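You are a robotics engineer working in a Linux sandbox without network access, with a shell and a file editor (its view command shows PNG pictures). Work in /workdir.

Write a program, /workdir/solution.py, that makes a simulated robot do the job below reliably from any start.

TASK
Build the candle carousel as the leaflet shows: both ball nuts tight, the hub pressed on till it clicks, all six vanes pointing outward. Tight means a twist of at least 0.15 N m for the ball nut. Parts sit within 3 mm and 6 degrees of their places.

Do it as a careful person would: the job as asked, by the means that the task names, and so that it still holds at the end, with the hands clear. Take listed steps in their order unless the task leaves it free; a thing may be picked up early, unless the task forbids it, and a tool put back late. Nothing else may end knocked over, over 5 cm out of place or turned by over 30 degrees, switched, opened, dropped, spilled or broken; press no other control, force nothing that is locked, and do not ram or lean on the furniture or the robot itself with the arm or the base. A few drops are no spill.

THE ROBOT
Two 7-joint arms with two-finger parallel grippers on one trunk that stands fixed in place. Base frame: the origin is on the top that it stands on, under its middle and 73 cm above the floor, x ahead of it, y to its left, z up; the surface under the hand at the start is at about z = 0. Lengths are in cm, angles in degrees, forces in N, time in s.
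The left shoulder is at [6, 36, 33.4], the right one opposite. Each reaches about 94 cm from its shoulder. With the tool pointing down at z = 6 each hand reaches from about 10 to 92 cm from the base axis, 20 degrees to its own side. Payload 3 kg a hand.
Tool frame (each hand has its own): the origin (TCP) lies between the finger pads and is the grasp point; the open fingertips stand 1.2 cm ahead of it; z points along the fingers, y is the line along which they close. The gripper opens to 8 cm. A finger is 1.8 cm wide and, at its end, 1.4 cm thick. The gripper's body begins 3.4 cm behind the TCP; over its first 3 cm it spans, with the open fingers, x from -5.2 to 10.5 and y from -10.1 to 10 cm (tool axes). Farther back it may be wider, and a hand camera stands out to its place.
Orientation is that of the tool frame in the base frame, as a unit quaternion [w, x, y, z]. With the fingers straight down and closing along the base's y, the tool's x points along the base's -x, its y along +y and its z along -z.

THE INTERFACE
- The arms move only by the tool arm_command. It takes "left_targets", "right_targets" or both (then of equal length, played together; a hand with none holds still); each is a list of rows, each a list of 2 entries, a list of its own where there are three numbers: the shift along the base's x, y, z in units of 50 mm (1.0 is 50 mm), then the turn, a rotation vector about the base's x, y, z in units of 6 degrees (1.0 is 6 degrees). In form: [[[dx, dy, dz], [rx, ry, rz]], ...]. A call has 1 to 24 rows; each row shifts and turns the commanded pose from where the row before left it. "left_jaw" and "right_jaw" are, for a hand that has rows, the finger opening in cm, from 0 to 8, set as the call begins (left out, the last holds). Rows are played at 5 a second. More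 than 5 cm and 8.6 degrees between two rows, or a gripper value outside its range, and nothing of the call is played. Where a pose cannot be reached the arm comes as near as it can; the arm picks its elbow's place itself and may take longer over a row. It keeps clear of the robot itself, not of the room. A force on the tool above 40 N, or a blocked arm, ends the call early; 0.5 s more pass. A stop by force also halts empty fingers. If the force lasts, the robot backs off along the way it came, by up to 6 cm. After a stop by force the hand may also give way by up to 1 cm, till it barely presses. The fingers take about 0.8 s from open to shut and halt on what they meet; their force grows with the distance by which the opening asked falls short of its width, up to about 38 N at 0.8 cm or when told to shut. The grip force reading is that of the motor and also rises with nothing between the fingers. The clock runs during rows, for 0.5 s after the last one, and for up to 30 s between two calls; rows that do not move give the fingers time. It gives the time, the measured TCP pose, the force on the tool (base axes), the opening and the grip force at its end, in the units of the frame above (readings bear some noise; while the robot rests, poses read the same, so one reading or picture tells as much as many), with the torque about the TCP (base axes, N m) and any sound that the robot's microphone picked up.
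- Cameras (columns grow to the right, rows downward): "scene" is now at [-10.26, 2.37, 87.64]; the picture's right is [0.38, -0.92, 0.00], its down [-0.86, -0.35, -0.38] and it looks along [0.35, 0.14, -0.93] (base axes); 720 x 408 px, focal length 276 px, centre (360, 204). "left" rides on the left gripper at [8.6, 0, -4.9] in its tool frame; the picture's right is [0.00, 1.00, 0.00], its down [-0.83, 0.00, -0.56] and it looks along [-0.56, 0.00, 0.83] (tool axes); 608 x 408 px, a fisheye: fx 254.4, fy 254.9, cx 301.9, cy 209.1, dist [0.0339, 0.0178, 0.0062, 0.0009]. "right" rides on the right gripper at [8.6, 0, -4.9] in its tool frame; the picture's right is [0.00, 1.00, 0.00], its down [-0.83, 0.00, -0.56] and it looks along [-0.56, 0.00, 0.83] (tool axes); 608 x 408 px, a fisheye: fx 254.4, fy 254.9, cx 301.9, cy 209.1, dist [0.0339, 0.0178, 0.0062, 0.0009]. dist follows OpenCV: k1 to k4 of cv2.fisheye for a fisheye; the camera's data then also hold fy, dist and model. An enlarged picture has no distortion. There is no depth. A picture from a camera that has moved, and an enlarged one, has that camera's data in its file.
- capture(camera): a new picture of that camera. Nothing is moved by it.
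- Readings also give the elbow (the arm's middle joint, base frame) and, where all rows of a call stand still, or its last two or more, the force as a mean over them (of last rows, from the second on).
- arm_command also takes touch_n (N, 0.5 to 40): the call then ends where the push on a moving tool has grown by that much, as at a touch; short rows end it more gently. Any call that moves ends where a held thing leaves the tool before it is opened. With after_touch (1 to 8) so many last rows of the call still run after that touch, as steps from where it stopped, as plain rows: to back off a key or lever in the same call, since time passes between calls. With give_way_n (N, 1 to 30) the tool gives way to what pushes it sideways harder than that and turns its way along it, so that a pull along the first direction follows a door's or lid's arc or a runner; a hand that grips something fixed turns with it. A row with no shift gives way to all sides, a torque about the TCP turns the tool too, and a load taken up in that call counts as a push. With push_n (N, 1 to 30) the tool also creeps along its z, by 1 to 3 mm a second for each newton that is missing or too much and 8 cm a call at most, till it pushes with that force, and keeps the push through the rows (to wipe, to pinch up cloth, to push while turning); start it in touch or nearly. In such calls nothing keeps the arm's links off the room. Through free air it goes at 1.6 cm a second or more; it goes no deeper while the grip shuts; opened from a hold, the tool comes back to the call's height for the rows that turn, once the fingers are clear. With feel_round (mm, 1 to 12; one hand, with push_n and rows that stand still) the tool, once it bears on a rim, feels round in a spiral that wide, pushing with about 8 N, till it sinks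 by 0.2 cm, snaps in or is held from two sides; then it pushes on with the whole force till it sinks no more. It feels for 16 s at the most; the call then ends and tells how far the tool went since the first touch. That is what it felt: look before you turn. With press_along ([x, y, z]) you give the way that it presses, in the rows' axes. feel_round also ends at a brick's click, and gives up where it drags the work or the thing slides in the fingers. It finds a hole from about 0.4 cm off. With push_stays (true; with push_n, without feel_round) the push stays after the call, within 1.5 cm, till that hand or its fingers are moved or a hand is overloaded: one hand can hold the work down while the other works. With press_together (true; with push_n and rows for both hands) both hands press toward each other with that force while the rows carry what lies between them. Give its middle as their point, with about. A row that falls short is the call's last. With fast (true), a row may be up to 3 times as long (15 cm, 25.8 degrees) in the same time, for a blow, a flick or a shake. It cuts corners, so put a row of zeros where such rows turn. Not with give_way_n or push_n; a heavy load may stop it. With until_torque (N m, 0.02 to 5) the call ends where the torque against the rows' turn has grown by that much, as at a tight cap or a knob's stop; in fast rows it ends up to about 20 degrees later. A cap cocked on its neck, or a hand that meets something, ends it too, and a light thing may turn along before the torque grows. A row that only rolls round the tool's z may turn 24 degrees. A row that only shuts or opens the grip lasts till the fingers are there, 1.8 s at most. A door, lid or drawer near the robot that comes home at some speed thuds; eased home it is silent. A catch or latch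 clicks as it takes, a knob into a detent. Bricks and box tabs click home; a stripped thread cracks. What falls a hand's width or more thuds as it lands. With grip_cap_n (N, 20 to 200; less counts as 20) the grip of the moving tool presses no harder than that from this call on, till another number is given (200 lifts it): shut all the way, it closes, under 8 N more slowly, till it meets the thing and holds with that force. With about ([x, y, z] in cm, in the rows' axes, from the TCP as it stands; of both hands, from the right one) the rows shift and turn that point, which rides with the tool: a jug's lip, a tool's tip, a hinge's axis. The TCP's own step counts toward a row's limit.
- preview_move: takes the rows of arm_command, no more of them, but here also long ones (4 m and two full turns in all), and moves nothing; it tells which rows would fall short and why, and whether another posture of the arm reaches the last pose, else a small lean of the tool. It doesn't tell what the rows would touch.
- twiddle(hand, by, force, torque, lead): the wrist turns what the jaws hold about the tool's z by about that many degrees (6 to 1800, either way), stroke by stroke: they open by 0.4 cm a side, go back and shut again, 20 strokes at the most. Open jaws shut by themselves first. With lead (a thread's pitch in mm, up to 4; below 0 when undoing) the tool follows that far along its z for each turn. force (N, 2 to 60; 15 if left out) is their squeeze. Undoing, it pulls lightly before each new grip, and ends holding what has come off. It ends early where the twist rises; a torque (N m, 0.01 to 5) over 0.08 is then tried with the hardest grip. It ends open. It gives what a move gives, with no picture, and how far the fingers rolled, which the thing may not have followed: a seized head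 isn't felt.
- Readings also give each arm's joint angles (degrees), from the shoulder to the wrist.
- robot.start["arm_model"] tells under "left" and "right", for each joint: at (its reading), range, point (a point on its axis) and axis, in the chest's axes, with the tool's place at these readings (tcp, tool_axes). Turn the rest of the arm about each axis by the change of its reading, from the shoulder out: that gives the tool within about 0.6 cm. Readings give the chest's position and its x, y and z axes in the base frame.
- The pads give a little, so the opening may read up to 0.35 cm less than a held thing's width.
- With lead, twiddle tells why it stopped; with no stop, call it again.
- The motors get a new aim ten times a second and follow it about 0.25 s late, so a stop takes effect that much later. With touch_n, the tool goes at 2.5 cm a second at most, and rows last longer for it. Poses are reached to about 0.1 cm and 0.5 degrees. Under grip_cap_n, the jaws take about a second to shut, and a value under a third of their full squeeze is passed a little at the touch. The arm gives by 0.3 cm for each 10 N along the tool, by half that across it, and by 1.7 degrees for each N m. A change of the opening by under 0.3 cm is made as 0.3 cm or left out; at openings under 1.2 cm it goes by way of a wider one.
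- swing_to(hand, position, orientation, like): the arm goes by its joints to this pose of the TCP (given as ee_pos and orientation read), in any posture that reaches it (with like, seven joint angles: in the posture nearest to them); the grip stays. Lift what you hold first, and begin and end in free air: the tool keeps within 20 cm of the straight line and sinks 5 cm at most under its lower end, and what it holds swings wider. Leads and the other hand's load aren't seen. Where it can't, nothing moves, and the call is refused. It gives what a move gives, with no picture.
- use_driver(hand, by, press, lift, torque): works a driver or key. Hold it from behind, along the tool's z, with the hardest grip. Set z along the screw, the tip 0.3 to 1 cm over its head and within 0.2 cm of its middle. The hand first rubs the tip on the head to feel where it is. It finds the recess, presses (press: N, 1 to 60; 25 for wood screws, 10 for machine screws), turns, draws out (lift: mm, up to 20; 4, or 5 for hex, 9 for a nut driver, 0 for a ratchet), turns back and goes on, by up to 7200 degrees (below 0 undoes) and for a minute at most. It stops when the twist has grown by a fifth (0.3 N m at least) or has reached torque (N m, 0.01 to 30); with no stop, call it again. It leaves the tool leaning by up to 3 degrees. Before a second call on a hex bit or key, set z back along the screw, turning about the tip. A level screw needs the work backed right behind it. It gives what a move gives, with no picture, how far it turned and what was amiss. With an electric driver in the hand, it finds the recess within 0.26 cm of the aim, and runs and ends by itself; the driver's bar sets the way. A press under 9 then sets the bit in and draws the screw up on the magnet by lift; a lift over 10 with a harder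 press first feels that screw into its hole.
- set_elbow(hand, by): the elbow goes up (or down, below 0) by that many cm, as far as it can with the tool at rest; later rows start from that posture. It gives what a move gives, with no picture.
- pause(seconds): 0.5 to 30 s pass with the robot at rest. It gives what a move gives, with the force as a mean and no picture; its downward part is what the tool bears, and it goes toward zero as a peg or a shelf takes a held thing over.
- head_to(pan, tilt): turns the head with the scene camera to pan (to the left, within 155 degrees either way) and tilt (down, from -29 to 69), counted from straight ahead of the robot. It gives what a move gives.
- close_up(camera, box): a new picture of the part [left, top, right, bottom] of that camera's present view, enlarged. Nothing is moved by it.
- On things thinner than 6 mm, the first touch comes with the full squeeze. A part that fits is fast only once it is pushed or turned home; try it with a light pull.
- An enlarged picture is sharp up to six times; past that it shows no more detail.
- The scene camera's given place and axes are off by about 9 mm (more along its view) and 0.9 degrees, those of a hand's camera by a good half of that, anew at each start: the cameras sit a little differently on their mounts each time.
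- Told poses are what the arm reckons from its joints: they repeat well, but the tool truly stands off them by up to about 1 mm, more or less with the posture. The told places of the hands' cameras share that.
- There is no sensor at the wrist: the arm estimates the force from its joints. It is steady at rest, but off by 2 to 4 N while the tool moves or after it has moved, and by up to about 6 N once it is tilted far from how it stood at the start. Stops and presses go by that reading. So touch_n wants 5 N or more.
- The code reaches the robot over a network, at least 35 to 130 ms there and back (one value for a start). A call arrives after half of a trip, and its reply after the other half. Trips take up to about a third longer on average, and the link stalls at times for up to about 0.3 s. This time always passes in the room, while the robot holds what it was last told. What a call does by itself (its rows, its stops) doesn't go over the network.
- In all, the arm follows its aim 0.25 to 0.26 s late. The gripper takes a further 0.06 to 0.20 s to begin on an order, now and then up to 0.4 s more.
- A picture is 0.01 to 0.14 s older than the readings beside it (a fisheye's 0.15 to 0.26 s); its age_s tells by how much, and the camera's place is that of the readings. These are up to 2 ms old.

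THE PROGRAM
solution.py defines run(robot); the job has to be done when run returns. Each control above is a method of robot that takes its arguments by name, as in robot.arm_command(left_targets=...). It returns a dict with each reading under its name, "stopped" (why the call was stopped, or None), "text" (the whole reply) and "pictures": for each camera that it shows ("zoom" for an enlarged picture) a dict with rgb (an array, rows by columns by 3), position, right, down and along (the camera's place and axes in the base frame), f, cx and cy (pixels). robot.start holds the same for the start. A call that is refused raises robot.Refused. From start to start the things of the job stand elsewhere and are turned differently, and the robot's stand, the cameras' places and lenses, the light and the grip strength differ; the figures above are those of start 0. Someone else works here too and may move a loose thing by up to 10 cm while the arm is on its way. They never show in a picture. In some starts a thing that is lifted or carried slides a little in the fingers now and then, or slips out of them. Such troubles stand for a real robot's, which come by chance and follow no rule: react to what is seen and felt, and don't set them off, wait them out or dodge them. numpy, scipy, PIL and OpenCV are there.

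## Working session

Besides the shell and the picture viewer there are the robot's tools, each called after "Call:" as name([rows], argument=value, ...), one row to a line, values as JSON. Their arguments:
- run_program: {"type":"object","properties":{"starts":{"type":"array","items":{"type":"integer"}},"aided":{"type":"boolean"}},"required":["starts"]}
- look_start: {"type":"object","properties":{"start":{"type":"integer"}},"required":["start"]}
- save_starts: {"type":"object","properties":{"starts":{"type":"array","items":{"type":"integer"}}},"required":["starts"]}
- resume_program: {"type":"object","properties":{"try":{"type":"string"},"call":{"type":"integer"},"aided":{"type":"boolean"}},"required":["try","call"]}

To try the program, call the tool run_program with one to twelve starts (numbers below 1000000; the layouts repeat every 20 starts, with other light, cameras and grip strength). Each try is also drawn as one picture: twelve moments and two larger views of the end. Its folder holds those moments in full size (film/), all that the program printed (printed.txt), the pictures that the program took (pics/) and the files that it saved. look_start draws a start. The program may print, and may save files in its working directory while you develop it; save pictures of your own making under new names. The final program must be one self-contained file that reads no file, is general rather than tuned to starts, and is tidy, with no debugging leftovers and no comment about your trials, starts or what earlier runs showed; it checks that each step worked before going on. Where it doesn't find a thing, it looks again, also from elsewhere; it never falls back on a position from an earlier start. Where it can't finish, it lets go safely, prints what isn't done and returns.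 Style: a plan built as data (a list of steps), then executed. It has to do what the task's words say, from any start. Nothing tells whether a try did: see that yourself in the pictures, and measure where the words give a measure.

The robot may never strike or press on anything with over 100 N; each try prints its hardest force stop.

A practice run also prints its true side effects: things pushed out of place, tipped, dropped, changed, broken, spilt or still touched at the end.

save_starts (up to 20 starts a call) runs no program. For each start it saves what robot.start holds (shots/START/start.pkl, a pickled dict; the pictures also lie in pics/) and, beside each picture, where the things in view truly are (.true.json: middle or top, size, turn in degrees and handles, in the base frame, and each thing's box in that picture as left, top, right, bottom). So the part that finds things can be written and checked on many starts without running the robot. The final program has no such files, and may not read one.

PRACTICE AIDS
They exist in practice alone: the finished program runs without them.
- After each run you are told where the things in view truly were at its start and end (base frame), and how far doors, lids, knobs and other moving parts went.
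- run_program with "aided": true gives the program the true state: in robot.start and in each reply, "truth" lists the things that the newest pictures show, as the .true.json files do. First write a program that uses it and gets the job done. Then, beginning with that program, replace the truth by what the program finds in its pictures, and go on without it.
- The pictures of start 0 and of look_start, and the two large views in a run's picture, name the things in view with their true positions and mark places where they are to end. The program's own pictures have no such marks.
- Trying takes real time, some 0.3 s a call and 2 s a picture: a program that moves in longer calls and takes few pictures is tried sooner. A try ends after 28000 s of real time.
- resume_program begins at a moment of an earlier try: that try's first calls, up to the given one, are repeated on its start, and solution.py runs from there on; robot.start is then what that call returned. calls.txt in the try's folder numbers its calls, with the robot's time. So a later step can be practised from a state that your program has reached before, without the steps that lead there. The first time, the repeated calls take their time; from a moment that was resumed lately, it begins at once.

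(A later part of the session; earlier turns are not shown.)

```bash
cd /workdir && cat src/25_find.py src/27_cal.py src/30_kin.py
```

```text
# ---------------------------------------------------------------------------- finding things

GRAIN = 0.25
TABLE = np.stack(np.meshgrid(np.arange(0, 70, GRAIN), np.arange(-54, 64, GRAIN), [0.0], indexing="ij"), -1)[:, :, 0]

# Each colour, relative to the table's grey: its hue, the hue's tolerance, its least and its most strength.
COLOURS = {"brown": (47, 9, 0.36, 2), "pale": (66, 14, 0.2, 0.4), "tan": (59, 7, 0.42, 2), "red": (0, 25, 0.22, 9),
           "green": (130, 35, 0.25, 9), "paper": (50, 40, 0.05, 9)}


def rise(value, low, high):
    return np.clip((value - low) / (high - low), 0, 1)


def tints(view):
    """Log brightness, and the logs of red over green and green over blue."""
    logs = np.log(cv2.GaussianBlur(view.rgb.astype(np.float32), (0, 0), 0.7) + 8)
    return logs @ np.array([[1 / 3, 1 / 3, 1 / 3], [1, -1, 0], [0, 1, -1]], np.float32).T


def table_grey(view):
    spots = TABLE[50:200:4, 70:400:4].reshape(-1, 3)
    pixels = view.project(spots[view.shows(spots)])
    return np.median(view.sample(tints(view), pixels)[view.sample(view.rgb, pixels).max(1) < 235], 0)[1:]


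def likeness(view, colour):
    """How much each pixel is of that colour, from 0 to 1. White counts by how it outshines its surroundings."""
    tint = tints(view)
    a, b = np.moveaxis(tint[..., 1:] - view.grey, -1, 0).astype(np.float32)
    strength = np.hypot(a, b)
    if colour == "white":
        surroundings = cv2.medianBlur((tint[..., 0] * 40).astype(np.uint8), 101) / np.float32(40)
        headroom = np.clip(0.8 * (np.log(np.float32(263)) - surroundings), 0.1, 0.3)
        return rise((tint[..., 0] - surroundings) / headroom, 0.17, 1) * rise(strength, 0.26, 0.16)
    hue, tolerance, least, most = COLOURS[colour]
    off_hue = abs(wrap(np.degrees(np.arctan2(b, a)) - hue))
    return (rise(strength, 0.6 * least, 1.1 * least) * rise(strength, 1.2 * most, 0.95 * most)
            * rise(off_hue, 1.6 * tolerance, 0.8 * tolerance))


def usable(view, screens):
    """The pixels of a wide view that show the table's things: not the rim, a screen or a glaring patch."""
    mask = np.zeros(view.rgb.shape[:2], np.uint8)
    cv2.circle(mask, tuple(int(v) for v in view.centre), int(0.46 * view.size[0]), 1, -1)
    for middle, half in [*view.blinds, *screens]:
        ticks = [np.linspace(-size, size, 2 + int(size / 2)) for size in half + 0.2]
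        grid = view.project(place(middle, np.stack(np.meshgrid(*ticks, indexing="ij"), -1))).astype(np.int32)
        for i, j, k in np.ndindex(*np.subtract(grid.shape[:3], 1)):
            corners = grid[i:i + 2, j:j + 2, k:k + 2].reshape(-1, 2)
            if abs(corners - view.centre).max() < view.size[0]:
                cv2.fillConvexPoly(mask, cv2.convexHull(corners), 0)
    mask[[0, -1]] = 0
    return mask * rise(cv2.medianBlur(view.rgb[..., 1].copy(), 101).astype(np.float32), 250, 190)


class Survey:
    """Wide views of the table, laid flat over each other."""

    def __init__(self, views, screens):
        self.views, self.maps = views, {}
        self.masks = [usable(view, screens) for view in views]
        for view in views:
            view.grey = table_grey(view)

    def weight(self, view, mask, spots):
        toward = view.eye - spots
        return view.sample(mask, view.project(spots)) * (toward[..., 2] / norm(toward) ** 2 * 40) ** 2

    def best_views(self, point, count=3):
        weights = [self.weight(view, mask, point[None])[0] for view, mask in zip(self.views, self.masks)]
        return [self.views[k] for k in np.argsort(weights)[::-1][:count] if weights[k] > 0.2 * max(weights)]

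    def flat(self, colour, height):
        """How much the table's grid, raised to that height, shows that colour."""
        if colour not in self.maps:
            self.maps[colour] = [likeness(view, colour) for view in self.views]
        spots, total, weight = TABLE + Z * height, 0, 0.01
        for view, mask, image in zip(self.views, self.masks, self.maps[colour]):
            share = self.weight(view, mask, spots)
            total, weight = total + share * view.sample(image, view.project(spots)), weight + share
        return (total / weight).astype(np.float32)

    def candidates(self, kind, stance, count):
        """Poses at which the table shows a patch like the part in that stance, the likeliest first."""
        flat = np.mean([self.flat(kind.colour, height) for height in stance.faces], 0)
        scores = [cv2.filter2D(flat, -1, footprint(kind.shape, upright((0, 0, 0), yaw) @ stance.frame),
                               borderType=cv2.BORDER_CONSTANT) for yaw in stance.yaws]
        best, which = np.max(scores, 0), np.argmax(scores, 0)
        peaks = np.argwhere((best == cv2.dilate(best, np.ones((11, 11)))) & (best > 0.12))
        peaks = sorted(map(tuple, peaks), key=lambda peak: -best[peak])[:count]
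        return [(best[peak], upright(TABLE[peak], stance.yaws[which[peak]]) @ stance.frame) for peak in peaks]

    def rated(self, kind, count, known):
        """What may be things of a kind, apart from the known ones, as (merit, thing); the likeliest first."""
        rated = []
        for stance in kind.stances:
            for score, frame in self.candidates(kind, stance, count + 5):
                views = self.best_views(place(frame, kind.shape.cloud.mean(0)))
                if views and not any(overlap(Thing(kind, frame), thing) for thing in known):
                    swing = 5 if len(stance.yaws) > 1 else kind.repeat / 2
                    sighting = fit(views, kind.shape, frame, resting(frame, 0.6, swing, stance.lift, stance.lean), known)
                    rated.append((score * sighting.match, Thing(kind, sighting.frame)))
        return sorted(rated, key=lambda item: -item[0])

    def find(self, kind, count, known, least=0.45):
        """Up to so many things of a kind, apart from the known ones, that show at least that share of their usual merit."""
        found = []
        for merit, thing in self.rated(kind, count, known):
            if merit > least * kind.merit and len(found) < count and not any(overlap(thing, other) for other in found):
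                found.append(thing)
        return found

    def stands(self, apart_from):
        """Points on the tops of the low wooden racks and holders."""
        patches = cv2.morphologyEx((self.flat("tan", STAND_HEIGHT) > 0.55).astype(np.uint8), cv2.MORPH_OPEN, np.ones((3, 3)))
        points = TABLE[::2, ::2][patches[::2, ::2] > 0] + Z * STAND_HEIGHT
        for thing in apart_from:
            points = points[cKDTree(thing.cloud()[:, :2]).query(points[:, :2])[0] > 0.6]
        return points


STAND_HEIGHT = 1.4


def footprint(shape, frame):
    """A filter for the table's grid: the mean within a shape seen from above, less that in a ring round it."""
    reach = int(norm(place(frame, shape.cloud)[:, :2]).max() / GRAIN) + 6
    inside = np.zeros((2 * reach + 1, 2 * reach + 1), np.uint8)
    for solid in shape.solids:
        cells = place(frame @ solid.frame, solid.surface(1.0))[:, 1::-1] / GRAIN + reach
        cv2.fillConvexPoly(inside, cv2.convexHull(np.round(cells).astype(np.int32)), 1)
    depth, distance = (cv2.distanceTransform(mask, cv2.DIST_L2, 3) for mask in (inside, 1 - inside))
    within, ring = (depth > 1.2) & (depth < 10), (distance > 0.5) & (distance < 3.5)
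    return (within / within.sum() - ring / ring.sum()).astype(np.float32)


def overlap(one, other):
    """Whether the middle of one thing lies in the other, as seen from above."""
    def covers(a, b):
        return norm(a.cloud()[:, :2] - b.cloud()[:, :2].mean(0)).min() < 0.8
    return covers(one, other) or covers(other, one)


def mounting_error(views, foot):
    """How a hand camera sits off its told place, and the foot's pose, from views of the foot all round."""
    for search, lift, lean in ((2.0, 1.0, 0.6), (0.3, 0.3, 0.3)):
        seen = []
        for view in views:
            sighting = fit([view], FOOT.shape, foot, resting(foot, search, 2 * search, lift, lean))
            if sighting.match > 0.3:
                points = outline(view, FOOT.shape, sighting.frame)[0]
                seen.append((view, points, view.project(place(sighting.frame, points))))
        if len(seen) < 3:
            raise Failed("the foot did not show clearly enough to check the camera")
        freedom = resting(foot, 2.0, 5.0, 0.15, 0.1)

        def misses(values):
            frame = freedom.apply(values[6:], foot)
            for view in views:
                view.camera = view.told @ pose(values[:3], turn(values[3:6]))
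            return np.concatenate([(view.project(place(frame, points)) - pixels).ravel() for view, points, pixels in seen])

        values = np.zeros(12)
        for tolerance in (50, 10, 3):
            values = settle(misses, values, 1.0, np.r_[0.5, 0.5, 1, 0.6, 0.6, 0.6, freedom.spread], tolerance)
        misses(values)
        foot = freedom.apply(values[6:], foot)
    return pose(values[:3], turn(values[3:6])), foot

# ---------------------------------------------------------------------------- kinematics

class Chain:
    """The joints of one arm. All methods work on many postures at once."""

    def __init__(self, model, chest):
        self.at = np.array(model["at"], float)
        self.low, self.high = np.array(model["range"], float).T
        self.points = place(chest, model["point"])
        self.axes = unit(np.array(model["axis"]) @ chest[:3, :3].T)
        self.tool = chest @ pose(model["tcp"], Rotation.from_matrix(np.array(model["tool_axes"]).T).as_matrix())
        self.shoulder = self.points[0]
        self.outward = np.sign(self.shoulder[1])

    def forward(self, joints):
        """The tool's poses, and a point on each joint's axis with that axis."""
        joints = np.atleast_2d(joints)
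        axes, origin = np.tile(np.eye(3), (len(joints), 1, 1)), np.zeros((len(joints), 3))
        points, directions = [], []
        for point, axis, angle in zip(self.points, self.axes, (joints - self.at).T):
            points.append(axes @ point + origin)
            directions.append(axes @ axis)
            axes = axes @ turn(angle[:, None] * axis)
            origin = points[-1] - axes @ point
        tools = np.tile(np.eye(4), (len(joints), 1, 1))
        tools[:, :3, :3] = axes @ self.tool[:3, :3]
        tools[:, :3, 3] = axes @ self.tool[:3, 3] + origin
        return tools, np.stack(points, 1), np.stack(directions, 1)

    def solve(self, tools, seeds, rounds=40):
        """Postures near the seeds that reach the poses, kept off the joints' ends; and which do reach."""
        joints = np.array(np.broadcast_to(seeds, (len(tools), 7)), float)
        for done in range(rounds + 1):
            now, points, axes = self.forward(joints)
            miss = np.concatenate([
                (tools[:, :3, 3] - now[:, :3, 3]) / 30,
                np.radians(turn_vector(tools[:, :3, :3] @ now[:, :3, :3].transpose(0, 2, 1)))], 1)
            if done == rounds:
                return joints, norm(miss) < 0.004
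            rates = np.concatenate([np.cross(axes, now[:, None, :3, 3] - points) / 30, axes], 2)
            back = rates @ np.linalg.inv(rates.transpose(0, 2, 1) @ rates + 1e-4 * np.eye(6))
            ease = 0.3 * (np.clip(joints, self.low + JOINT_EASE, self.high - JOINT_EASE) - joints)
            ease = ease * (done < rounds - 4)
            ease -= np.einsum("nij,nkj,nk->ni", back, rates, ease)
            step = np.degrees(np.einsum("nij,nj->ni", back, miss)) + ease
            step *= np.minimum(1, 20 / (abs(step).max(1, keepdims=True) + 1e-9))
            joints = np.clip(joints + step, self.low + 1, self.high - 1)

    def room(self, joints):
        """How far the postures are from the joints' ends, as a share of the ease wanted."""
        return (np.minimum(joints - self.low, self.high - joints) / JOINT_EASE).min(-1)


JOINT_EASE = np.array([15, 15, 15, 10, 15, 12, 15], float)
```

```bash
cd /workdir && cat src/40_arm.py
```

```text
# ---------------------------------------------------------------------------- room to move

CORNERS = np.array(list(itertools.product((-1, 1), repeat=3)))
FINGER_ALLOWANCE, LIMB_ALLOWANCE, CAMERA_BERTH = 0.6, 1.2, 0.7
FOREARM = [(33, 0, 7.5), (27, 0, 7), (21, 1.5, 7), (15, 4.5, 7), (8, 7, 6.5), (0, 8, 6.2), (0, 0, 6.2)]


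class Space:
    """What one arm has to keep clear of: points on things, a floor, bounds, and the rest of the robot."""

    def __init__(self, points, floor, bounds, limbs, base):
        self.points = np.asarray(points, np.float32).reshape(-1, 3)
        self.floor, self.bounds, self.limbs, self.base = floor, bounds, limbs, base

    def box_gaps(self, tools, boxes, points, level=None):
        """For each tool pose, the least distance from boxes riding on the tool to the points or the floor.
        Where a level is given for each pose, what lies under it does not count."""
        gaps = np.full(len(tools), 3.0)
        for middle, half in boxes:
            frames = tools @ middle
            if level is None:
                gaps = np.minimum(gaps, frames[:, 2, 3] - abs(frames[:, 2, :3]) @ half - self.floor)
            reach = abs(frames[:, :3, :3]) @ half + 3
            low, high = (frames[:, :3, 3] - reach).min(0), (frames[:, :3, 3] + reach).max(0)
            near = points[((points > low) & (points < high)).all(1)]
            if len(near):
                local = (near - frames[:, None, :3, 3].astype(np.float32)) @ frames[:, :3, :3].astype(np.float32)
                out = abs(local) - half.astype(np.float32)
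                distance = np.sqrt((np.maximum(out, 0) ** 2).sum(-1)) + np.minimum(out.max(-1), 0)
                if level is not None:
                    distance[near[:, 2] < level[:, None]] = 3
                gaps = np.minimum(gaps, distance.min(1))
        return gaps

    def hand_gaps(self, tools, opening, load=(), at_work=False):
        """The hand's room at each tool pose. Fingers are meant to come closer than its body, and at work
        their tips go down to just over whatever they work on."""
        fingers, body = hand_shape(opening)
        tips = place(fingers[0].frame, fingers[0].corners)
        gaps = []
        for some in np.array_split(tools, -(-len(tools) // 24)):
            level = some[:, 2, 3] + (some[:, 2, :3] @ tips.T).min(1) - 0.05 if at_work else None
            gaps.append(np.minimum.reduce([
                self.box_gaps(some, boxes_of(fingers), self.points, level) + FINGER_ALLOWANCE,
                self.box_gaps(some, boxes_of(body) + list(load), self.points),
                self.box_gaps(some, boxes_of(body[:3]), self.base) + FINGER_ALLOWANCE,
                self.box_gaps(some, boxes_of(body[3:4]), self.base) - CAMERA_BERTH]))
        corners = np.vstack([place(middle, CORNERS * half) for middle, half in boxes_of(body)])
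        corners = corners @ tools[:, :3, :3].transpose(0, 2, 1) + tools[:, None, :3, 3]
        return np.minimum(np.concatenate(gaps), self.ball_gaps(corners, 0, False))

    def ball_gaps(self, centres, radii, with_things=True):
        gaps = np.minimum(centres - self.bounds[0], self.bounds[1] - centres)[..., :2].min(-1)
        gaps = np.minimum(gaps, (norm(centres[..., None, :] - self.limbs[0]) - self.limbs[1]).min(-1))
        if with_things:
            gaps = np.minimum(gaps, centres[..., 2] - self.floor)
            if len(self.points):
                gaps = np.minimum(gaps, cKDTree(self.points).query(centres, distance_upper_bound=12)[0])
        return (gaps - radii).min(-1)


def limb_balls(chain, joints):
    """Balls that enclose an arm from the shoulder to the wrist, in each posture: (centres, radii)."""
    tools, points, axes = chain.forward(joints)
    elbow, wrist = points[:, 3], points[:, 4]
    knuckle = tools[:, :3, 3] - 20.7 * tools[:, :3, 2]
    balls = [(points[:, 0] + (points[:, 2] - points[:, 0]) * share, 8) for share in (0.3, 0.55, 0.8)]
    balls += [(elbow + axes[:, 3] * side, 7.5) for side in (-5, 5)]
    balls += [(wrist + (axes[:, 4] * back - axes[:, 5] * aside) * chain.outward, radius) for back, aside, radius in FOREARM]
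    balls += [(knuckle + tools[:, :3, 2] * side, 5) for side in (-4, 2)]
    return np.stack([centre for centre, _ in balls], 1), np.array([radius for _, radius in balls], float)


def swings(start, goal):
    """The postures at which a long move by the joints is broken into short ones."""
    count = max(1, int(np.ceil((abs(goal - start) / (70, 50, 70, 50, 70, 60, 120)).max())))
    return [start + (goal - start) * (k + 1) / count for k in range(count)]


def column(xy, radius, height):
    return place(pose((*xy, 0)), Turned([(radius, 0), (radius, height)]).surface(1.2))


# ---------------------------------------------------------------------------- the arms

class Arm:
    def __init__(self, cell, side):
        start = cell.robot.start
        self.cell, self.robot, self.side = cell, cell.robot, side
        self.chain = Chain(start["arm_model"][side], pose(start["chest position"], np.array(start["chest axes"]).T))
        self.outward = self.chain.outward
        self.lens = start["pictures"][side]
        self.mount = inverse(self.tool) @ pose(self.lens["position"], camera_axes(self.lens))
        self.mounting = np.eye(4)
        self.held, self.grip, self.held_gap = None, None, 0.0

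    # readings

    @property
    def tool(self):
        w, x, y, z = self.cell.reading[self.side + "_orientation"]
        return pose(self.cell.reading[self.side + "_ee_pos"], Rotation.from_quat([x, y, z, w]).as_matrix())

    @property
    def joints(self):
        return np.array(self.cell.reading[self.side + "_joint angles"], float)

    @property
    def gap(self):
        return self.cell.reading[self.side + "_finger_gap"]

    @property
    def force(self):
        return np.array(self.cell.reading[self.side + "_wrist_force"], float)

    def check_hold(self):
        if self.held and self.gap < 0.6 * self.held_gap:
            thing, self.held = self.held, None
            thing.frame = self.tool @ self.grip
            raise Dropped(f"the {thing.kind.name} has slipped out of the fingers")

    # pictures

    def view_of(self, picture):
        """The camera's place is reckoned from the tool's, so that the two agree in every posture."""
        axes = camera_axes(picture)
        told = pose(self.tool[:3, 3] - axes @ inverse(self.mount)[:3, 3], axes)
        fingers, body = hand_shape(self.gap)
        return View(picture, told, self.mounting, boxes_of(fingers + body[:1], self.tool))

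    def look(self, points=None):
        """A picture, enlarged to the given points where they lie close enough together."""
        if points is not None:
            wide = View(self.lens, self.tool @ self.mount, self.mounting)
            pixels = wide.project(points)
            middle = (pixels.min(0) + pixels.max(0)) / 2
            half = np.maximum(np.ptp(pixels, axis=0) / 2 + 8, (100, 80))
            low, high = np.maximum(middle - half, (75, 0)), np.minimum(middle + half, wide.size - (75, 0))
            if (high - low).min() > 40 and (high - low).max() < 380:
                box = [int(v) for v in (*low, *high)]
                return self.view_of(self.robot.close_up(camera=self.side, box=box)["pictures"]["zoom"])
        return self.view_of(self.robot.capture(camera=self.side)["pictures"][self.side])

    def aimed(self, point, yaw, tilt, distance):
        """The tool's pose from which the camera looks straight at the point."""
        camera = pose(axes=tool_axes(yaw, tilt)) @ self.mount
        return pose(point - camera[:3, 2] * distance - camera[:3, 3], tool_axes(yaw, tilt))

    # straight moves

    def rows_to(self, goal, step=3.0, swivel=6.0):
        shift = goal[:3, 3] - self.tool[:3, 3]
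        swing = turn_vector(goal[:3, :3] @ self.tool[:3, :3].T)
        count = max(1, int(np.ceil(max(norm(shift) / step, norm(swing) / swivel))))
        return [[(shift / count / 5).tolist(), (swing / count / 6).tolist()]] * count

    def play(self, rows, jaw=None, **options):
        """Plays rows; tells why the arm was stopped, if it was."""
        if jaw is not None:
            options[self.side + "_jaw"] = float(np.clip(jaw, 0, 8))
        for first in range(0, len(rows), 24):
            reply = self.cell.call("arm_command", **{self.side + "_targets": rows[first:first + 24]}, **options)
            if reply["stopped"]:
                return reply["stopped"]
        return None

    def move(self, goal, step=3.0, rest=0, **options):
        return self.play(self.rows_to(goal, step) + [STILL] * rest, **options)

    def move_exactly(self, goal, within=0.06):
        """Moves a short way through free air and works off what the joints' friction leaves over."""
        for share in (1.0, 0.6, 0.5, 0.6, 0.5):
            miss = goal[:3, 3] - self.tool[:3, 3]
            if norm(miss * (1, 1, 0.5)) < within and norm(turn_vector(goal[:3, :3] @ self.tool[:3, :3].T)) < 0.3:
                return
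            if self.move(between(self.tool, goal, share), 1.0, rest=2):
                raise Failed("the hand met something")
        if norm(goal[:3, 3] - self.tool[:3, 3]) > 0.3:
            raise Failed("the arm fell short")

    def can_reach(self, *goals):
        rows, now = [], self.tool
        for goal in goals:
            rows.append([((goal[:3, 3] - now[:3, 3]) / 5).tolist(), (turn_vector(goal[:3, :3] @ now[:3, :3].T) / 6).tolist()])
            now = goal
        return "fall short" not in self.robot.preview_move(**{self.side + "_targets": rows})["text"]

    def rise_to(self, height):
        """Goes straight up, as far toward that height as the arm's posture lets it."""
        for share in (1.0, 0.6, 0.3):
            goal = shifted(self.tool, Z * (height - self.tool[2, 3]) * share)
            if goal[2, 3] > self.tool[2, 3] + 1 and self.can_reach(goal):
                self.move(goal, 2.0)
                return

    def set_jaw(self, opening):
        self.play([STILL] * 2, jaw=opening)

    def roll(self, angle, step=24.0, **options):
        """Turns the hand about its own axis; clockwise, as seen from behind, is positive."""
        count = max(1, int(np.ceil(abs(angle) / step)))
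        return self.play([[[0.0, 0.0, 0.0], (self.tool[:3, 2] * angle / count / 6).tolist()]] * count + [STILL], **options)

    def circle(self, pivot, angle):
        """Turns the hand about the upright line through a point, in at least eight steps."""
        count = max(8, int(np.ceil(abs(angle) / 8)))
        about = (pivot - self.tool[:3, 3]) * (X + Y)
        return self.play([[[0.0, 0.0, 0.0], [0.0, 0.0, angle / count / 6]]] * count + [STILL], about=about.tolist())

    def roll_range(self, joints=None):
        """How far the hand can roll from a posture, or from here: (anticlockwise, clockwise)."""
        ends = np.array([self.chain.low[6] + 20, self.chain.high[6] - 20]) - (self.joints if joints is None else joints)[6]
        return np.sort(ends * np.sign(self.chain.axes[6] @ self.chain.tool[:3, 2]))

    # moves by the joints

    def load(self):
        return boxes_of(self.held.kind.shape.solids, self.grip) if self.held else []

    def gaps(self, space, joints, opening=None, load=None):
        tools = self.chain.forward(joints)[0]
        hand = space.hand_gaps(tools, self.gap if opening is None else opening, self.load() if load is None else load)
        return np.minimum(hand, space.ball_gaps(*limb_balls(self.chain, joints)) + LIMB_ALLOWANCE)

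    def postures(self, tools):
        """For each pose, first guesses with the wrist turned several ways, solved: (index, joints)."""
        way = tools[:, :3, 3] - 15 * tools[:, :3, 2] - self.chain.shoulder
        swing = np.degrees(np.arctan2(way[:, 1], way[:, 0])) * self.chain.axes[0, 2]
        yaw = np.degrees(np.arctan2(-tools[:, 0, 1], tools[:, 1, 1])) * self.chain.axes[0, 2]
        seeds, index = [], []
        for k in range(len(tools)):
            near = norm(way[k, :2]) < 36
            for wrist in (0, -70, 70, -125, 125) if near else (0, -30, 30):
                bend = (5, 160, 0) if near and tools[k, 2, 3] < 18 else (0, 130, 45)
                seeds.append([swing[k], bend[0], 0, bend[1], wrist, bend[2], wrap(swing[k] - yaw[k] + wrist + 45) - 45])
                index.append(k)
        joints, reached = self.chain.solve(tools[index], np.array(seeds))
        return np.array(index)[reached], joints[reached]

    def way_out(self, space, joints, *hand):
        """The straight shift that takes the hand from a cramped posture to where it has room to swing, and would
        still have it a little farther on; with the posture there. Where nothing helps, the shift is zero."""
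        tool, gap = self.chain.forward(joints)[0][0], self.gaps(space, joints[None], *hand)[0]
        lines = [Z * np.arange(0, 19, 2)[:, None]]
        lines += [unit(heading(yaw) + Z * slope) * np.arange(6)[:, None]
                  for yaw in np.arange(0, 360, 45.0) for slope in (0, 1) if gap > 0.2]
        best = (gap, np.zeros(3), joints)
        for shifts in lines:
            path, reached = self.chain.solve(np.array([shifted(tool, shift) for shift in shifts]), joints, 10)
            path[0], gaps = joints, self.gaps(space, path, *hand)
            free = np.cumprod(reached & (self.chain.room(path) > 0.15) & (gaps > gap - 0.15)).sum()
            merits = np.minimum(np.minimum(gaps[:-1] + 0.25, gaps[1:]), TRAVEL_ROOM) - 0.02 * norm(shifts[:-1])
            best = max([best, *zip(merits[:free], shifts, path)], key=lambda option: option[0])
            if best[0] > TRAVEL_ROOM - 0.15:
                break
        return best[1:]

    def route(self, space, start, goal, *hand):
        """Postures that lead from one posture to another along clear straight lines between the joints."""
        ends = np.array([start, goal])
        end_tools, end_gaps = self.chain.forward(ends)[0], self.gaps(space, ends, *hand)

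        def is_clear(a, b):
            stops = swings(a, b)
            return all(swing_is_clear(*pair) for pair in zip([a] + stops, stops))

        def swing_is_clear(a, b):
            sweep = abs(b - a) @ (0.9, 0.9, 0.6, 0.8, 0.45, 0.45, 0.2)
            path = a + np.linspace(0, 1, int(sweep / 3) + 3)[:, None] * (b - a)
            tools = self.chain.forward(path)[0]
            tips = tools[:, :3, 3]
            chord = tips[0] + np.linspace(0, 1, len(tips))[:, None] * (tips[-1] - tips[0])
            if norm(tips - chord).max() > 14 or tips[:, 2].min() < tips[[0, -1], 2].min() - 3.5:
                return False
            from_ends = norm(tips[:, None] - end_tools[:, :3, 3]) + 0.1 * angle_between(tools[:, None, :3, 0], end_tools[:, :3, 0])
            wanted = np.minimum(TRAVEL_ROOM, (np.minimum(end_gaps, TRAVEL_ROOM) - 0.4 + 0.15 * from_ends).min(1))
            return all((self.gaps(space, path[k::3], *hand) >= wanted[k::3]).all() for k in (1, 0, 2))

        if is_clear(start, goal):
            return [goal]
        random = np.random.default_rng(0)
        nodes, verdicts = list(ends), {(0, 1): False}
        for attempt in range(6):
            tools, seeds = [], []
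            for k in range(40 if attempt else 10):
                share = (0, 1, random.uniform())[k % (3 if attempt else 2)]
                tool = between(end_tools[0], end_tools[1], share)
                away = unit((tool[:3, 3] - self.chain.shoulder) * (X + Y))
                rise = random.uniform(2, max(10, 42 - tool[2, 3])) if attempt else 6.5 * (k // 2 + 1)
                sideways = (away * random.uniform(0, 1) + random.normal(0, 0.4, 3) * (X + Y)) * 5 * attempt
                tools.append(shifted(tool, Z * rise + sideways))
                seeds.append(start + share * (goal - start) + random.normal(0, 6 * attempt, 7))
            joints = self.chain.solve(np.array(tools), np.array(seeds), 12)[0]
            joints = np.clip(joints, self.chain.low + 6, self.chain.high - 6)
            nodes += list(joints[self.gaps(space, joints, *hand) > np.clip(end_gaps.min(), 1, TRAVEL_ROOM)])
            costs = abs(np.array(nodes)[:, None] - np.array(nodes)).max(-1) + 25
            for _ in range(80):
                setbacks = np.zeros(len(nodes))
                for (a, b), clear in verdicts.items():
                    costs[a, b] = costs[b, a] = costs[a, b] if clear else 0
                    setbacks[[a, b]] += 0 if clear else 8
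                setbacks[:2] = 0
                previous = dijkstra(costs + (costs > 0) * setbacks, indices=0, return_predecessors=True)[1]
                if previous[1] < 0:
                    break
                way = [1]
                while way[0] != 0:
                    way.insert(0, previous[way[0]])
                for a, b in zip(way, way[1:]):
                    if (a, b) not in verdicts:
                        verdicts[a, b] = is_clear(nodes[a], nodes[b])
                    if not verdicts[a, b]:
                        break
                else:
                    return [nodes[k] for k in way[1:]]
        raise Failed("there is no clear way for the arm")

    def finds_way(self, space, start, goal, *hand):
        try:
            return bool(self.route(space, *(self.way_out(space, end, *hand)[1] for end in (start, goal)), *hand))
        except Failed:
            return False

    def swing(self, joints, tool=None):
        """One move by the joints. The robot refuses those that pass close to things: then it goes in two halves,
        and a short stretch goes slowly and straight."""
        tool = self.chain.forward(joints)[0][0] if tool is None else tool
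        x, y, z, w = Rotation.from_matrix(tool[:3, :3]).as_quat().tolist()
        try:
            stopped = self.cell.call("swing_to", hand=self.side, position=tool[:3, 3].tolist(),
                                     orientation=[w, x, y, z], like=joints.tolist())["stopped"]
        except self.robot.Refused as refusal:
            if abs(joints - self.joints).max() > 16:
                halfway = (self.joints + joints) / 2
                self.swing(halfway)
                if abs(halfway - self.joints).max() > 8:
                    raise Failed(f"the {self.side} arm strays from its way") from refusal
                return self.swing(joints, tool)
            if not self.can_reach(tool):
                raise Failed(f"the {self.side} arm can't get there") from refusal
            return self.creep(tool)
        if stopped:
            raise Failed(f"the {self.side} hand met something")

    def creep(self, tool):
        if self.move(tool, 1.5, rest=1, touch_n=12):
            raise Failed(f"the {self.side} hand met something")

    def travel(self, goal, tool):
        """Goes to a posture and comes to rest there: in short swings, but straight and slowly where there is little room."""
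        space = self.cell.space(self)
        way_out, (way_in, porch) = self.way_out(space, self.joints)[0], self.way_out(space, goal)
        if way_out.any():
            self.creep(shifted(self.tool, way_out))
        stops = [self.joints]
        for via in self.route(space, self.joints, porch):
            stops += swings(stops[-1], via)
        for joints in stops[1:-1]:
            self.swing(joints)
        self.swing(porch, shifted(tool, way_in))
        self.cell.call("pause", seconds=0.5)
        if way_in.any():
            self.creep(tool)

    def go(self, *tools):
        """Travels to the first of these poses that the arm reaches with room to spare."""
        space = self.cell.space(self)
        for tool in tools:
            joints = self.postures(tool[None])[1]
            if len(joints):
                merit = np.minimum(self.chain.room(joints), 1) - abs(joints - self.joints).max(1) / 300
                merit -= abs(joints[:, 4]) / 200 + 10 * (self.gaps(space, joints) < TRAVEL_ROOM)
                if merit.max() > -5:
                    return self.travel(joints[merit.argmax()], tool)
        raise Failed("the arm finds no free place there")

    def withdraw(self):
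        """Opens empty fingers a little and lifts them off whatever they are round."""
        if not self.held and self.tool[2, 3] < 26:
            self.set_jaw(self.gap + 0.8)
            self.rise_to(self.tool[2, 3] + 4)

    def park(self):
        place_ = self.chain.shoulder * (X + Y) + (33, 3 * self.outward, 54)
        if norm(self.tool[:3, 3] - place_) > 3:
            self.go(pose(place_, tool_axes(0)))


STILL = [[0.0, 0.0, 0.0], [0.0, 0.0, 0.0]]
TRAVEL_ROOM, LEAST_ROOM = 2.2, 0.6
```

```bash
cd /workdir && cat src/50_cell.py src/60_work.py
```

```text
# ---------------------------------------------------------------------------- the work place

UNSEEN_HEIGHT = 28.0
PEDESTAL = Turned([(9.0, 0), (9.0, 11.5), (9.9, 12.5), (9.9, 40)]).surface(1.2)
KIT = (FOOT, TURNTABLE, TREE, HUB, BEAM, VANE, PILLAR, TEALIGHT, NUT)


class Cell:
    """The robot with what it knows of the table."""

    def __init__(self, robot):
        self.robot, self.reading = robot, robot.start
        self.things, self.stands, self.floor, self.first_yaw = [], np.zeros((0, 3)), UNSEEN_HEIGHT, 0.0
        self.bounds = np.array([(-35.0, -62.0, 0.0), (72.0, 66.5, 0.0)])
        self.left, self.right = self.arms = Arm(self, "left"), Arm(self, "right")

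    def call(self, name, **arguments):
        self.reading = getattr(self.robot, name)(**arguments)
        for arm in self.arms:
            arm.check_hold()
        return self.reading

    def heard(self, *sounds):
        """Whether the microphone picked up one of these during the last call."""
        return any(sound in line for line in self.reading["text"].splitlines() if line.startswith("heard") for sound in sounds)

    def other(self, arm):
        return self.left if arm is self.right else self.right

    def all(self, kind):
        return [thing for thing in self.things if thing.kind is kind]

    def loose(self, kind):
        return [thing for thing in self.all(kind) if thing.carrier is None]

    def built(self, kind):
        return [thing for thing in self.all(kind) if thing.carrier]

    def with_riders(self, thing):
        return [thing] + [part for rider in self.things if rider.carrier is thing for part in self.with_riders(rider)]

    def forget(self, *things):
        self.things = [thing for thing in self.things if thing not in things]

    def relocate(self, thing, frame):
        """Notes a thing's new pose; what it carries goes along."""
        for rider in self.things:
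            if rider.carrier is thing:
                self.relocate(rider, frame @ inverse(thing.frame) @ rider.frame)
        thing.frame = frame

    def is_crowded(self, thing):
        """Whether a thing that stands on the table comes up against anything else there."""
        others = np.vstack([self.stands] + [t.cloud() for t in self.things if t not in self.with_riders(thing)])
        return not thing.carrier and cKDTree(others).query(thing.cloud())[0].min() < 0.6

    def space(self, arm, without=(), parked=False, extra=()):
        """What an arm has to keep clear of; the other arm may be taken as parked out of its way."""
        other = self.other(arm)
        points = [t.cloud() for t in self.things if t not in without and t is not arm.held]
        points += [self.stands, column((0, 0), 6.5, 14), column(other.chain.shoulder[:2], 10, 40), *extra]
        mast, shoulder_cap = spaced((-4, 0, 10), (-10, 0, 95), 6), other.chain.shoulder - Y * 7 * other.outward
        centres, radii = np.vstack([mast, shoulder_cap]), np.full(len(mast) + 1, 6.0)
        if not parked:
            points.append(place(other.tool, HAND_CLOUD))
            limbs = limb_balls(other.chain, other.joints)
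            centres, radii = np.vstack([centres, limbs[0][0]]), np.r_[radii, limbs[1] + 1.5]
        return Space(np.vstack(points), self.floor, self.bounds, (centres, radii),
                     (PEDESTAL + arm.chain.shoulder * (X + Y)).astype(np.float32))

    # measuring

    def near(self, *group):
        """The things that may hide some of a group. What the hands hold is noted in each view."""
        return [other for other in self.things if other not in (*group, self.left.held, self.right.held)
                and other.kind is not LEAFLET and norm(other.position[:2] - group[0].position[:2]) < 22]

    def locate(self, thing, views, search):
        """Measures a thing that is about where it was last seen."""
        stance = thing.kind.stances[0]
        if thing.carrier:
            return self.locate_rotor(thing, views, 0.2, 2, 0)
        if thing.kind is FOOT and search > 0.5:
            self.follow_foot(views)
        freedom = resting(thing.frame, search, 3 * search * (thing.kind.repeat > 0), stance.lift, stance.lean)
        starts = [thing.rolled_to(roll) for roll in stance.rolls if search > 0.5]
        sighting = plainest(fit(views, thing.kind.shape, start, freedom, self.near(thing)) for start in starts or [thing.frame])
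        self.relocate(thing, sighting.sure(thing))

    def follow_foot(self, views):
        """Finds the foot roughly, though it may have been pushed or turned a little way; tells whether it showed.
        The parts that are fixed on it show its turn better than it does itself."""
        foot = self.all(FOOT)[0]
        group = [foot] + [rider for rider in self.things if rider.carrier is foot and rider.kind is not TURNTABLE]
        sighting = fit(views, Assembly(group), foot.frame, resting(foot.frame, 3.0, 25), self.near(*group))
        if sighting.match > 0.45:
            self.relocate(foot, sighting.frame)
        return sighting.match > 0.45

    def locate_rotor(self, thing, views, search, spin, rock):
        """Measures the turntable or the hub along with what it carries. They spin as one."""
        turntable, group = self.all(TURNTABLE)[0], self.with_riders(thing)
        freedom = Freedom(thing.frame, np.array([0.15, 0.15, 0.06, 0.3 + rock, 0.3 + rock, spin]),
                          np.array([search, search, 0, rock, rock, spin]))
        frame = fit(views, Assembly(group), thing.frame, freedom, self.near(*group)).sure(thing)
        self.relocate(turntable, frame @ inverse(thing.frame) @ turntable.frame)
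        turntable.seat = upright(turntable.seat[:3, 3], yaw_of(turntable.frame) - yaw_of(turntable.carrier.frame))

    def square_up(self):
        """Forgets the small errors of earlier measurements: the foot lies flat, and each part sits in its seat."""
        foot = self.all(FOOT)[0]
        foot.frame = upright(foot.position * (X + Y), yaw_of(foot.frame))
        for thing in self.with_riders(foot)[1:]:
            thing.frame = thing.carrier.frame @ thing.seat

    def locate_built(self, thing, view):
        """Measures the foot, unless the vanes hide it, then what rides on it. Until the beam is on,
        the turntable rocks on its pin."""
        if thing.kind not in KIT:
            return self.locate(thing, [view], 0.5)
        self.square_up()
        try:
            self.locate(self.all(FOOT)[0], [view], 1.0)
        except Failed:
            if thing.kind is not HUB:
                raise
        if thing.kind is not FOOT:
            rocks = not self.built(BEAM)
            self.locate_rotor(thing, [view], 0.3 * (not rocks), 25, 4 * rocks)

    # looking about

    def survey_of(self, views):
        screens = [(pose(arm.chain.shoulder * (X + Y) + Z * 20), np.array([9.0, 9, 20])) for arm in self.arms]
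        screens += [(pose(Z * 10), np.array([5.0, 5, 10]))]
        screens += [(thing.frame @ LEAFLET_FACE[0], LEAFLET_FACE[1]) for thing in self.all(LEAFLET)]
        return Survey(views, screens)

    def overview(self, arm, x, y, yaw=0.0):
        """A wide picture from high over a place."""
        self.other(arm).park()
        arm.go(*[arm.aimed(np.array([x + ahead, y, 0]), yaw, tilt, distance)
                 for ahead in (0, 6, 12) for distance in (44, 50) for tilt in (-25, -10)])
        return arm.look()

    def calibrate(self, arm, foot):
        """Looks at the foot from several sides to learn how the hand's camera sits. Gives the wide views."""
        close, wide = [], []
        rim = np.vstack([around(11.5, 3) * 11.5, around(9, 3) * 9 + Z * 15])
        for yaw, tilt in ((-90, 5), (-80, -28), (0, -15), (70, -25), (35, 5), (-40, 0)):
            if len(close) < 4:
                try:
                    arm.go(*[arm.aimed(foot.position + Z * 2, yaw * arm.outward, tilt, d) for d in range(36, 54, 4)])
                except Failed:
                    continue
                close.append(arm.look(place(foot.frame, rim)))
                if yaw:
                    wide.append(arm.look())
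        arm.mounting, foot.frame = mounting_error(close, foot.frame)
        return wide

    def take_stock(self):
        """Finds the foot, checks both hand cameras on it, then finds the leaflet and all the parts."""
        for arm in self.arms:
            arm.move(shifted(arm.tool, Z * max(0.0, 36 - arm.tool[2, 3])))
        views = []
        for arm, sides in ((self.right, (-20, 0, 20)), (self.left, (36,))):
            own = []
            for y in sides:
                own.append(self.overview(arm, 36, y))
                self.things = self.things or self.survey_of(own[-1:]).find(FOOT, 1, [])
                if self.things:
                    break
            else:
                raise Failed("the foot was not found")
            own += self.calibrate(arm, self.things[0])
            for view in own:
                view.camera = view.told @ arm.mounting
            views += own
        self.things += self.survey_of(views).find(LEAFLET, 1, self.things)
        survey = self.survey_of(views)
        for kind in KIT[1:]:
            self.things += survey.find(kind, kind.count, self.things)
        self.stands = survey.stands([t for t in self.things if t.kind.colour == "brown"])
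        self.floor, self.first_yaw = 0.0, yaw_of(self.things[0].frame)
        if self.missing():
            self.recount(self.right, self.things[0].position)
        self.stands = np.vstack([self.stands] + [column(t.position[:2], 4.5, 2.0) for t in self.all(TURNTABLE)])

    def missing(self):
        return [kind for kind in KIT if len(self.all(kind)) < kind.count]

    def recount(self, arm, near):
        """Looks over the table again, about a place and then farther off, till every part is accounted for."""
        arm.rise_to(22)
        x, y = np.clip(near[:2], (20, -36), (46, 44))
        spots = [(x, y, 0), (x, y, -60 * arm.outward), (26, -28, 70), (46, -22, 0), (20, 2, 40), (42, 10, 0), (34, 42, -40)]
        views = []
        for k, (x, y, yaw) in enumerate(spots):
            arm = arm if k < 2 else self.left if y > 0 else self.right
            try:
                views.append(self.overview(arm, x, y, yaw))
            except Dropped:
                raise
            except Failed:
                continue
            if len(views) > 1:
                survey = self.survey_of(views)
                for thing in [t for t in self.things if t.kind in KIT and t not in (self.left.held, self.right.held)]:
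                    self.confirm(thing, survey, near)
                for kind in self.missing():
                    self.things += survey.find(kind, kind.count - len(self.all(kind)), [t for t in self.things if t.kind.count],
                                               0.3 if k + 1 == len(spots) else 0.45)
                if not self.missing():
                    return

    def seek_anew(self, kind):
        """Forgets where the loose parts of a kind were taken to be, and looks for them again."""
        self.forget(*self.loose(kind))
        self.recount(self.right, self.all(FOOT)[0].position)

    def confirm(self, thing, survey, near):
        """Forgets a loose thing that no longer shows where it was; the foot is sought anew, with all that it carries."""
        views = survey.best_views(thing.cloud().mean(0))
        if not views or thing.carrier or norm(thing.position - near) > 25:
            return
        if thing.kind is not FOOT:
            others = [other for other in self.things if other is not thing]
            if fit(views, thing.kind.shape, thing.frame, resting(thing.frame, 0.4), others).match < 0.4:
                self.forget(thing)
        elif not self.follow_foot(views):
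            for foot in survey.find(FOOT, 1, []):
                swing = wrap(yaw_of(foot.frame) - yaw_of(thing.frame), FOOT.repeat)
                self.relocate(thing, upright(foot.position, yaw_of(thing.frame) + swing))
                self.follow_foot(survey.best_views(thing.cloud().mean(0)) or views)


# ---------------------------------------------------------------------------- choosing how to do a step

@dataclass(eq=False)
class Grasp:
    """Ways to hold a part: the pads close on the upright line through a point of its own frame,
    and the fingertips reach down to that point."""
    point: tuple
    width: float
    tilt: float = 0.0
    yaws: tuple = tuple(range(0, 360, 15))
    cost: float = 0.0
    play: float = 1.4

    @property
    def opening(self):
        return self.width + self.play

    def tool(self, yaw):
        axes = tool_axes(yaw, self.tilt)
        height = abs(axes[2]) @ (0.9, 0, 1.2)
        return pose(self.point + Z * height - 0.3 * axes[:, 2] * (X + Y), axes)


@dataclass(eq=False)
class Step:
    """Puts one part in one of its free seats, which are poses in the carrier's frame. The part goes down
    by `entry` from where it first meets its seat; `finish` names what takes it home from there.
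    With `braces`, the other hand holds the carousel meanwhile, by one of these grasps on the beam.
    Parts within `corner` of an arm's base go first, while the carousel still leaves room to get at them.
    Where no hand can do the step, or none at a `bearable` cost, `detour` is called to change that.
    A part that can't stand by itself leaves an empty socket; `put_back` is the step that takes it to one."""
    text: str
    kind: Kind
    carrier: Kind
    seats: list
    entry: float
    grasps: list
    finish: str = "rest"
    over_spindle: bool = False
    braces: list = ()
    corner: float = 0.0
    detour: object = None
    bearable: float = np.inf
    put_back: "Step" = None

    @property
    def approach(self):
        return SPINDLE_LEVEL - self.seats[0][2, 3] if self.over_spindle else self.entry


@dataclass(eq=False)
class Station:
    """A pose of the hand at work, with the pose above it that it comes from and the posture there."""
    tool: np.ndarray
    above: np.ndarray
    joints: np.ndarray
    cost: float


@dataclass(eq=False)
class Way:
    arm: "Arm"
    thing: Thing
    grasp: Grasp
    hold: np.ndarray
    carrier: Thing
    seat: np.ndarray
    pick: Station
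    put: Station
    cost: float

    @property
    def rise(self):
        return clearing(self.thing.kind, self.grasp)


HOPELESS = 6


def clearing(kind, grasp):
    """How far the hand has to rise to be well clear of the part."""
    return max(3.5, kind.top - grasp.point[2] + 1.5)


def stations(arm, space, tools, rise, opening):
    """For each pose the best way to come straight down to it from that much higher, or None."""
    keys = [tuple(np.round(tool[:3], 2).ravel() + 0.0) for tool in tools]
    tools = np.array(list(dict(zip(keys, tools)).values()))
    gaps = np.full(len(tools), 3.0)
    for lift in np.linspace(0, rise, int(rise / 2) + 2):
        clear = np.flatnonzero(gaps > LEAST_ROOM)
        if len(clear):
            gaps[clear] = np.minimum(gaps[clear], space.hand_gaps(raised(tools[clear], lift), opening, at_work=True))
    best, clear = {}, np.flatnonzero(gaps > LEAST_ROOM)
    index, low = arm.postures(tools[clear]) if len(clear) else ([], [])
    if len(index):
        index = clear[index]
        above = raised(tools[index], rise)
        high, reached = arm.chain.solve(above, low, 20)
        limbs = np.minimum(*[space.ball_gaps(*limb_balls(arm.chain, joints)) for joints in (low, high)])
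        room = np.minimum(arm.chain.room(low), arm.chain.room(high))
        costs = (np.maximum(2 - gaps[index], 0) ** 2 + 3 * np.maximum(1 - room, 0) ** 2 + abs(low[:, 4]) / 120
                 + 0.3 * np.maximum(3 - limbs, 0))
        for k in np.argsort(-costs):
            if reached[k] and limbs[k] > 1 and room[k] > 0.2 and abs(high[k] - low[k]).max() < 25 + 3 * rise:
                best[index[k]] = Station(tools[index[k]], above[k], high[k], costs[k])
    order = {key: k for k, key in enumerate(dict.fromkeys(keys))}
    return [best.get(order[key]) for key in keys]


def seat_turns(kind):
    """The turns about its own axis that leave a part looking the same."""
    return [upright((0, 0, 0), yaw) for yaw in np.arange(0, 360, kind.repeat or 15)]


class Planner:
    def __init__(self, cell):
        self.cell, self.arm, self.shunned, self.job = cell, cell.left, [], None

    def free_seats(self, step):
        """Each as (the carrier, the seat in its frame). Of the nuts, the one nearer the robot's middle goes first:
        the other hand is the more cramped then, and a bare rod is the easiest thing for it to hold."""
        free = [(carrier, seat) for carrier in self.cell.all(step.carrier) for seat in step.seats
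                if all(norm(thing.seat[:3, 3] - seat[:3, 3]) > 0.9 for thing in self.cell.built(step.kind))
                or carrier.kind not in KIT]
        return sorted(free, key=lambda pair: abs((pair[0].frame @ pair[1])[1, 3]))[:1] if step.braces else free

    def ways(self, step, things, arm, grasp):
        picks, holds = [], [grasp.tool(yaw) for yaw in grasp.yaws]
        for thing in things:
            found = stations(arm, self.cell.space(arm, [thing], parked=True), [thing.footing() @ hold for hold in holds],
                             clearing(step.kind, grasp), grasp.opening)
            picks += [(thing, hold, pick) for hold, pick in zip(holds, found) if pick]
        return self.ways_from(step, arm, grasp, picks)

    def ways_from(self, step, arm, grasp, picks):
        """The ways to a free seat from each of some picks, given as (the part, the hold on it, the station)."""
        seats = [(carrier, seat @ spin) for carrier, seat in self.free_seats(step) for spin in seat_turns(step.kind)
                 if not step.braces or (carrier.frame[:3, :3] @ seat[:3, 3])[1] * arm.outward > 0]
        pairs = [(*pick, *seat) for pick in picks for seat in seats]
        if not pairs:
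            return []
        puts = stations(arm, self.cell.space(arm, parked=True),
                        [carrier.frame @ seat @ hold for _, hold, _, carrier, seat in pairs],
                        step.approach + 2, grasp.width + RELEASE_PLAY)
        return [Way(arm, thing, grasp, hold, carrier, seat, pick, put,
                    self.first_cost(arm, grasp) + pick.cost + put.cost + abs(pick.joints - put.joints).max() / 300)
                for (thing, hold, pick, carrier, seat), put in zip(pairs, puts) if put]

    def first_cost(self, arm, grasp):
        return grasp.cost + 0.4 * (arm is not self.arm)

    def setbacks(self, way):
        """How badly ways like this one have fared in this step."""
        return sum(weight for arm, joints, weight in self.shunned for station in (way.pick, way.put)
                   if arm is way.arm and abs(joints - station.joints).max() < 20)

    def merit(self, way):
        return way.cost + self.setbacks(way)

    def ranked(self, ways):
        return sorted((way for way in ways if self.setbacks(way) < HOPELESS), key=self.merit)

    def passable(self, way):
        arm, load = way.arm, boxes_of(way.thing.kind.shape.solids, inverse(way.hold))
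        legs = [(self.cell.space(arm, parked=True), arm.joints, way.pick.joints, way.grasp.opening, []),
                (self.cell.space(arm, [way.thing], parked=True), way.pick.joints, way.put.joints, way.grasp.width, load)]
        for leg in legs:
            if not arm.finds_way(*leg):
                self.shunned.append((arm, leg[2], HOPELESS))
                return False
        return True

    def brace(self, step, way):
        """How the other hand can hold the carousel, clear of the room that the working hand turns in: (grasp, station)."""
        helper, beam = self.cell.other(way.arm), self.cell.all(BEAM)[0]
        swept = place(pose(way.arm.tool[:3, 3] + Z * 2.8), column((0, 0), 11, 14))
        space = self.cell.space(helper, [beam], extra=[swept])
        options = [(grasp, station) for grasp in step.braces for station in stations(
            helper, space, [beam.frame @ grasp.tool(yaw) for yaw in grasp.yaws], BRACE_RISE, grasp.opening) if station]
        options.sort(key=lambda pair: pair[0].cost + pair[1].cost + abs(pair[1].joints[2]) / 100)
        for grasp, station in options[:12:3]:
            if helper.finds_way(self.cell.space(helper), helper.joints, station.joints, grasp.opening, []):
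                return grasp, station
        raise Failed("the other hand can't get hold of the carousel")

    def handhold(self, thing, grasps, angle):
        """The roomiest way to take hold of a thing where it is and turn it by an angle: (arm, grasp, station)."""
        options = []
        for arm, grasp in itertools.product(self.cell.arms, grasps):
            tools = [thing.frame @ grasp.tool(yaw) for yaw in grasp.yaws]
            for station in stations(arm, self.cell.space(arm, [thing], parked=True), tools, BRACE_RISE, grasp.opening):
                if station and np.prod(arm.roll_range(station.joints) + angle) < 0:
                    options.append((arm, grasp, station))
        if not options:
            raise Failed(f"no hand can get at the {thing.kind.name}")
        return min(options, key=lambda option: self.first_cost(*option[:2]) + option[2].cost)

    def spare_place(self, way):
        """A free spot on the table at which the hand can lay its part down: (the part's pose, the station)."""
        arm, cloud = way.arm, way.thing.kind.shape.cloud
        space = self.cell.space(arm)
        taken = cKDTree(space.points[:, :2])
        spots = [upright((x, y, 0), yaw) for x in range(22, 48, 3) for y in range(-30, 46, 3) for yaw in range(0, 360, 30)]
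        spots = [spot for spot in spots if taken.query(place(spot, cloud[::5])[:, :2])[0].min() > 3.5]
        spots.sort(key=lambda spot: norm((spot @ way.hold - arm.tool)[:3] * (8, 8, 8, 1)).sum())
        found = stations(arm, space, [spot @ way.hold for spot in spots[:150]], way.rise, way.grasp.opening)
        if not any(found):
            raise Failed(f"there is no room to lay the {way.thing.kind.name} down")
        return min(((spot, station) for spot, station in zip(spots, found) if station), key=lambda pair: pair[1].cost)

    def choose(self, step):
        """The roomiest way to take a loose part to a free seat, or None."""
        def from_base(thing):
            return min(norm((thing.position - arm.chain.shoulder)[:2]) for arm in self.cell.arms)

        loose = sorted(self.cell.loose(step.kind), key=from_base)
        groups = [[thing] for thing in loose if from_base(thing) < step.corner] + [loose]
        return next(filter(None, (self.choose_among(step, things) for things in groups)), None)

    def choose_among(self, step, things):
        untried = sorted(itertools.product(self.cell.arms, step.grasps), key=lambda pair: self.first_cost(*pair))
        ways = []
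        for _ in range(8):
            ways = self.ranked(ways)
            while untried and (not ways or self.merit(ways[0]) > self.first_cost(*untried[0]) + 0.5):
                ways = self.ranked(ways + self.ways(step, things, *untried.pop(0)))
            if ways and self.passable(ways[0]):
                self.arm = ways[0].arm
                return ways[0]
        return None

    def choose_anew(self, step, way):
        """A way on from here for a part as it now sits in the fingers, or None."""
        arm = way.arm
        ways = self.ways_from(step, arm, way.grasp, [(way.thing, inverse(arm.grip), Station(arm.tool, arm.tool, arm.joints, 0))])
        return next(filter(self.passable, self.ranked(ways)[:5]), None)


RELEASE_PLAY, BRACE_RISE = 0.8, 4.5
```

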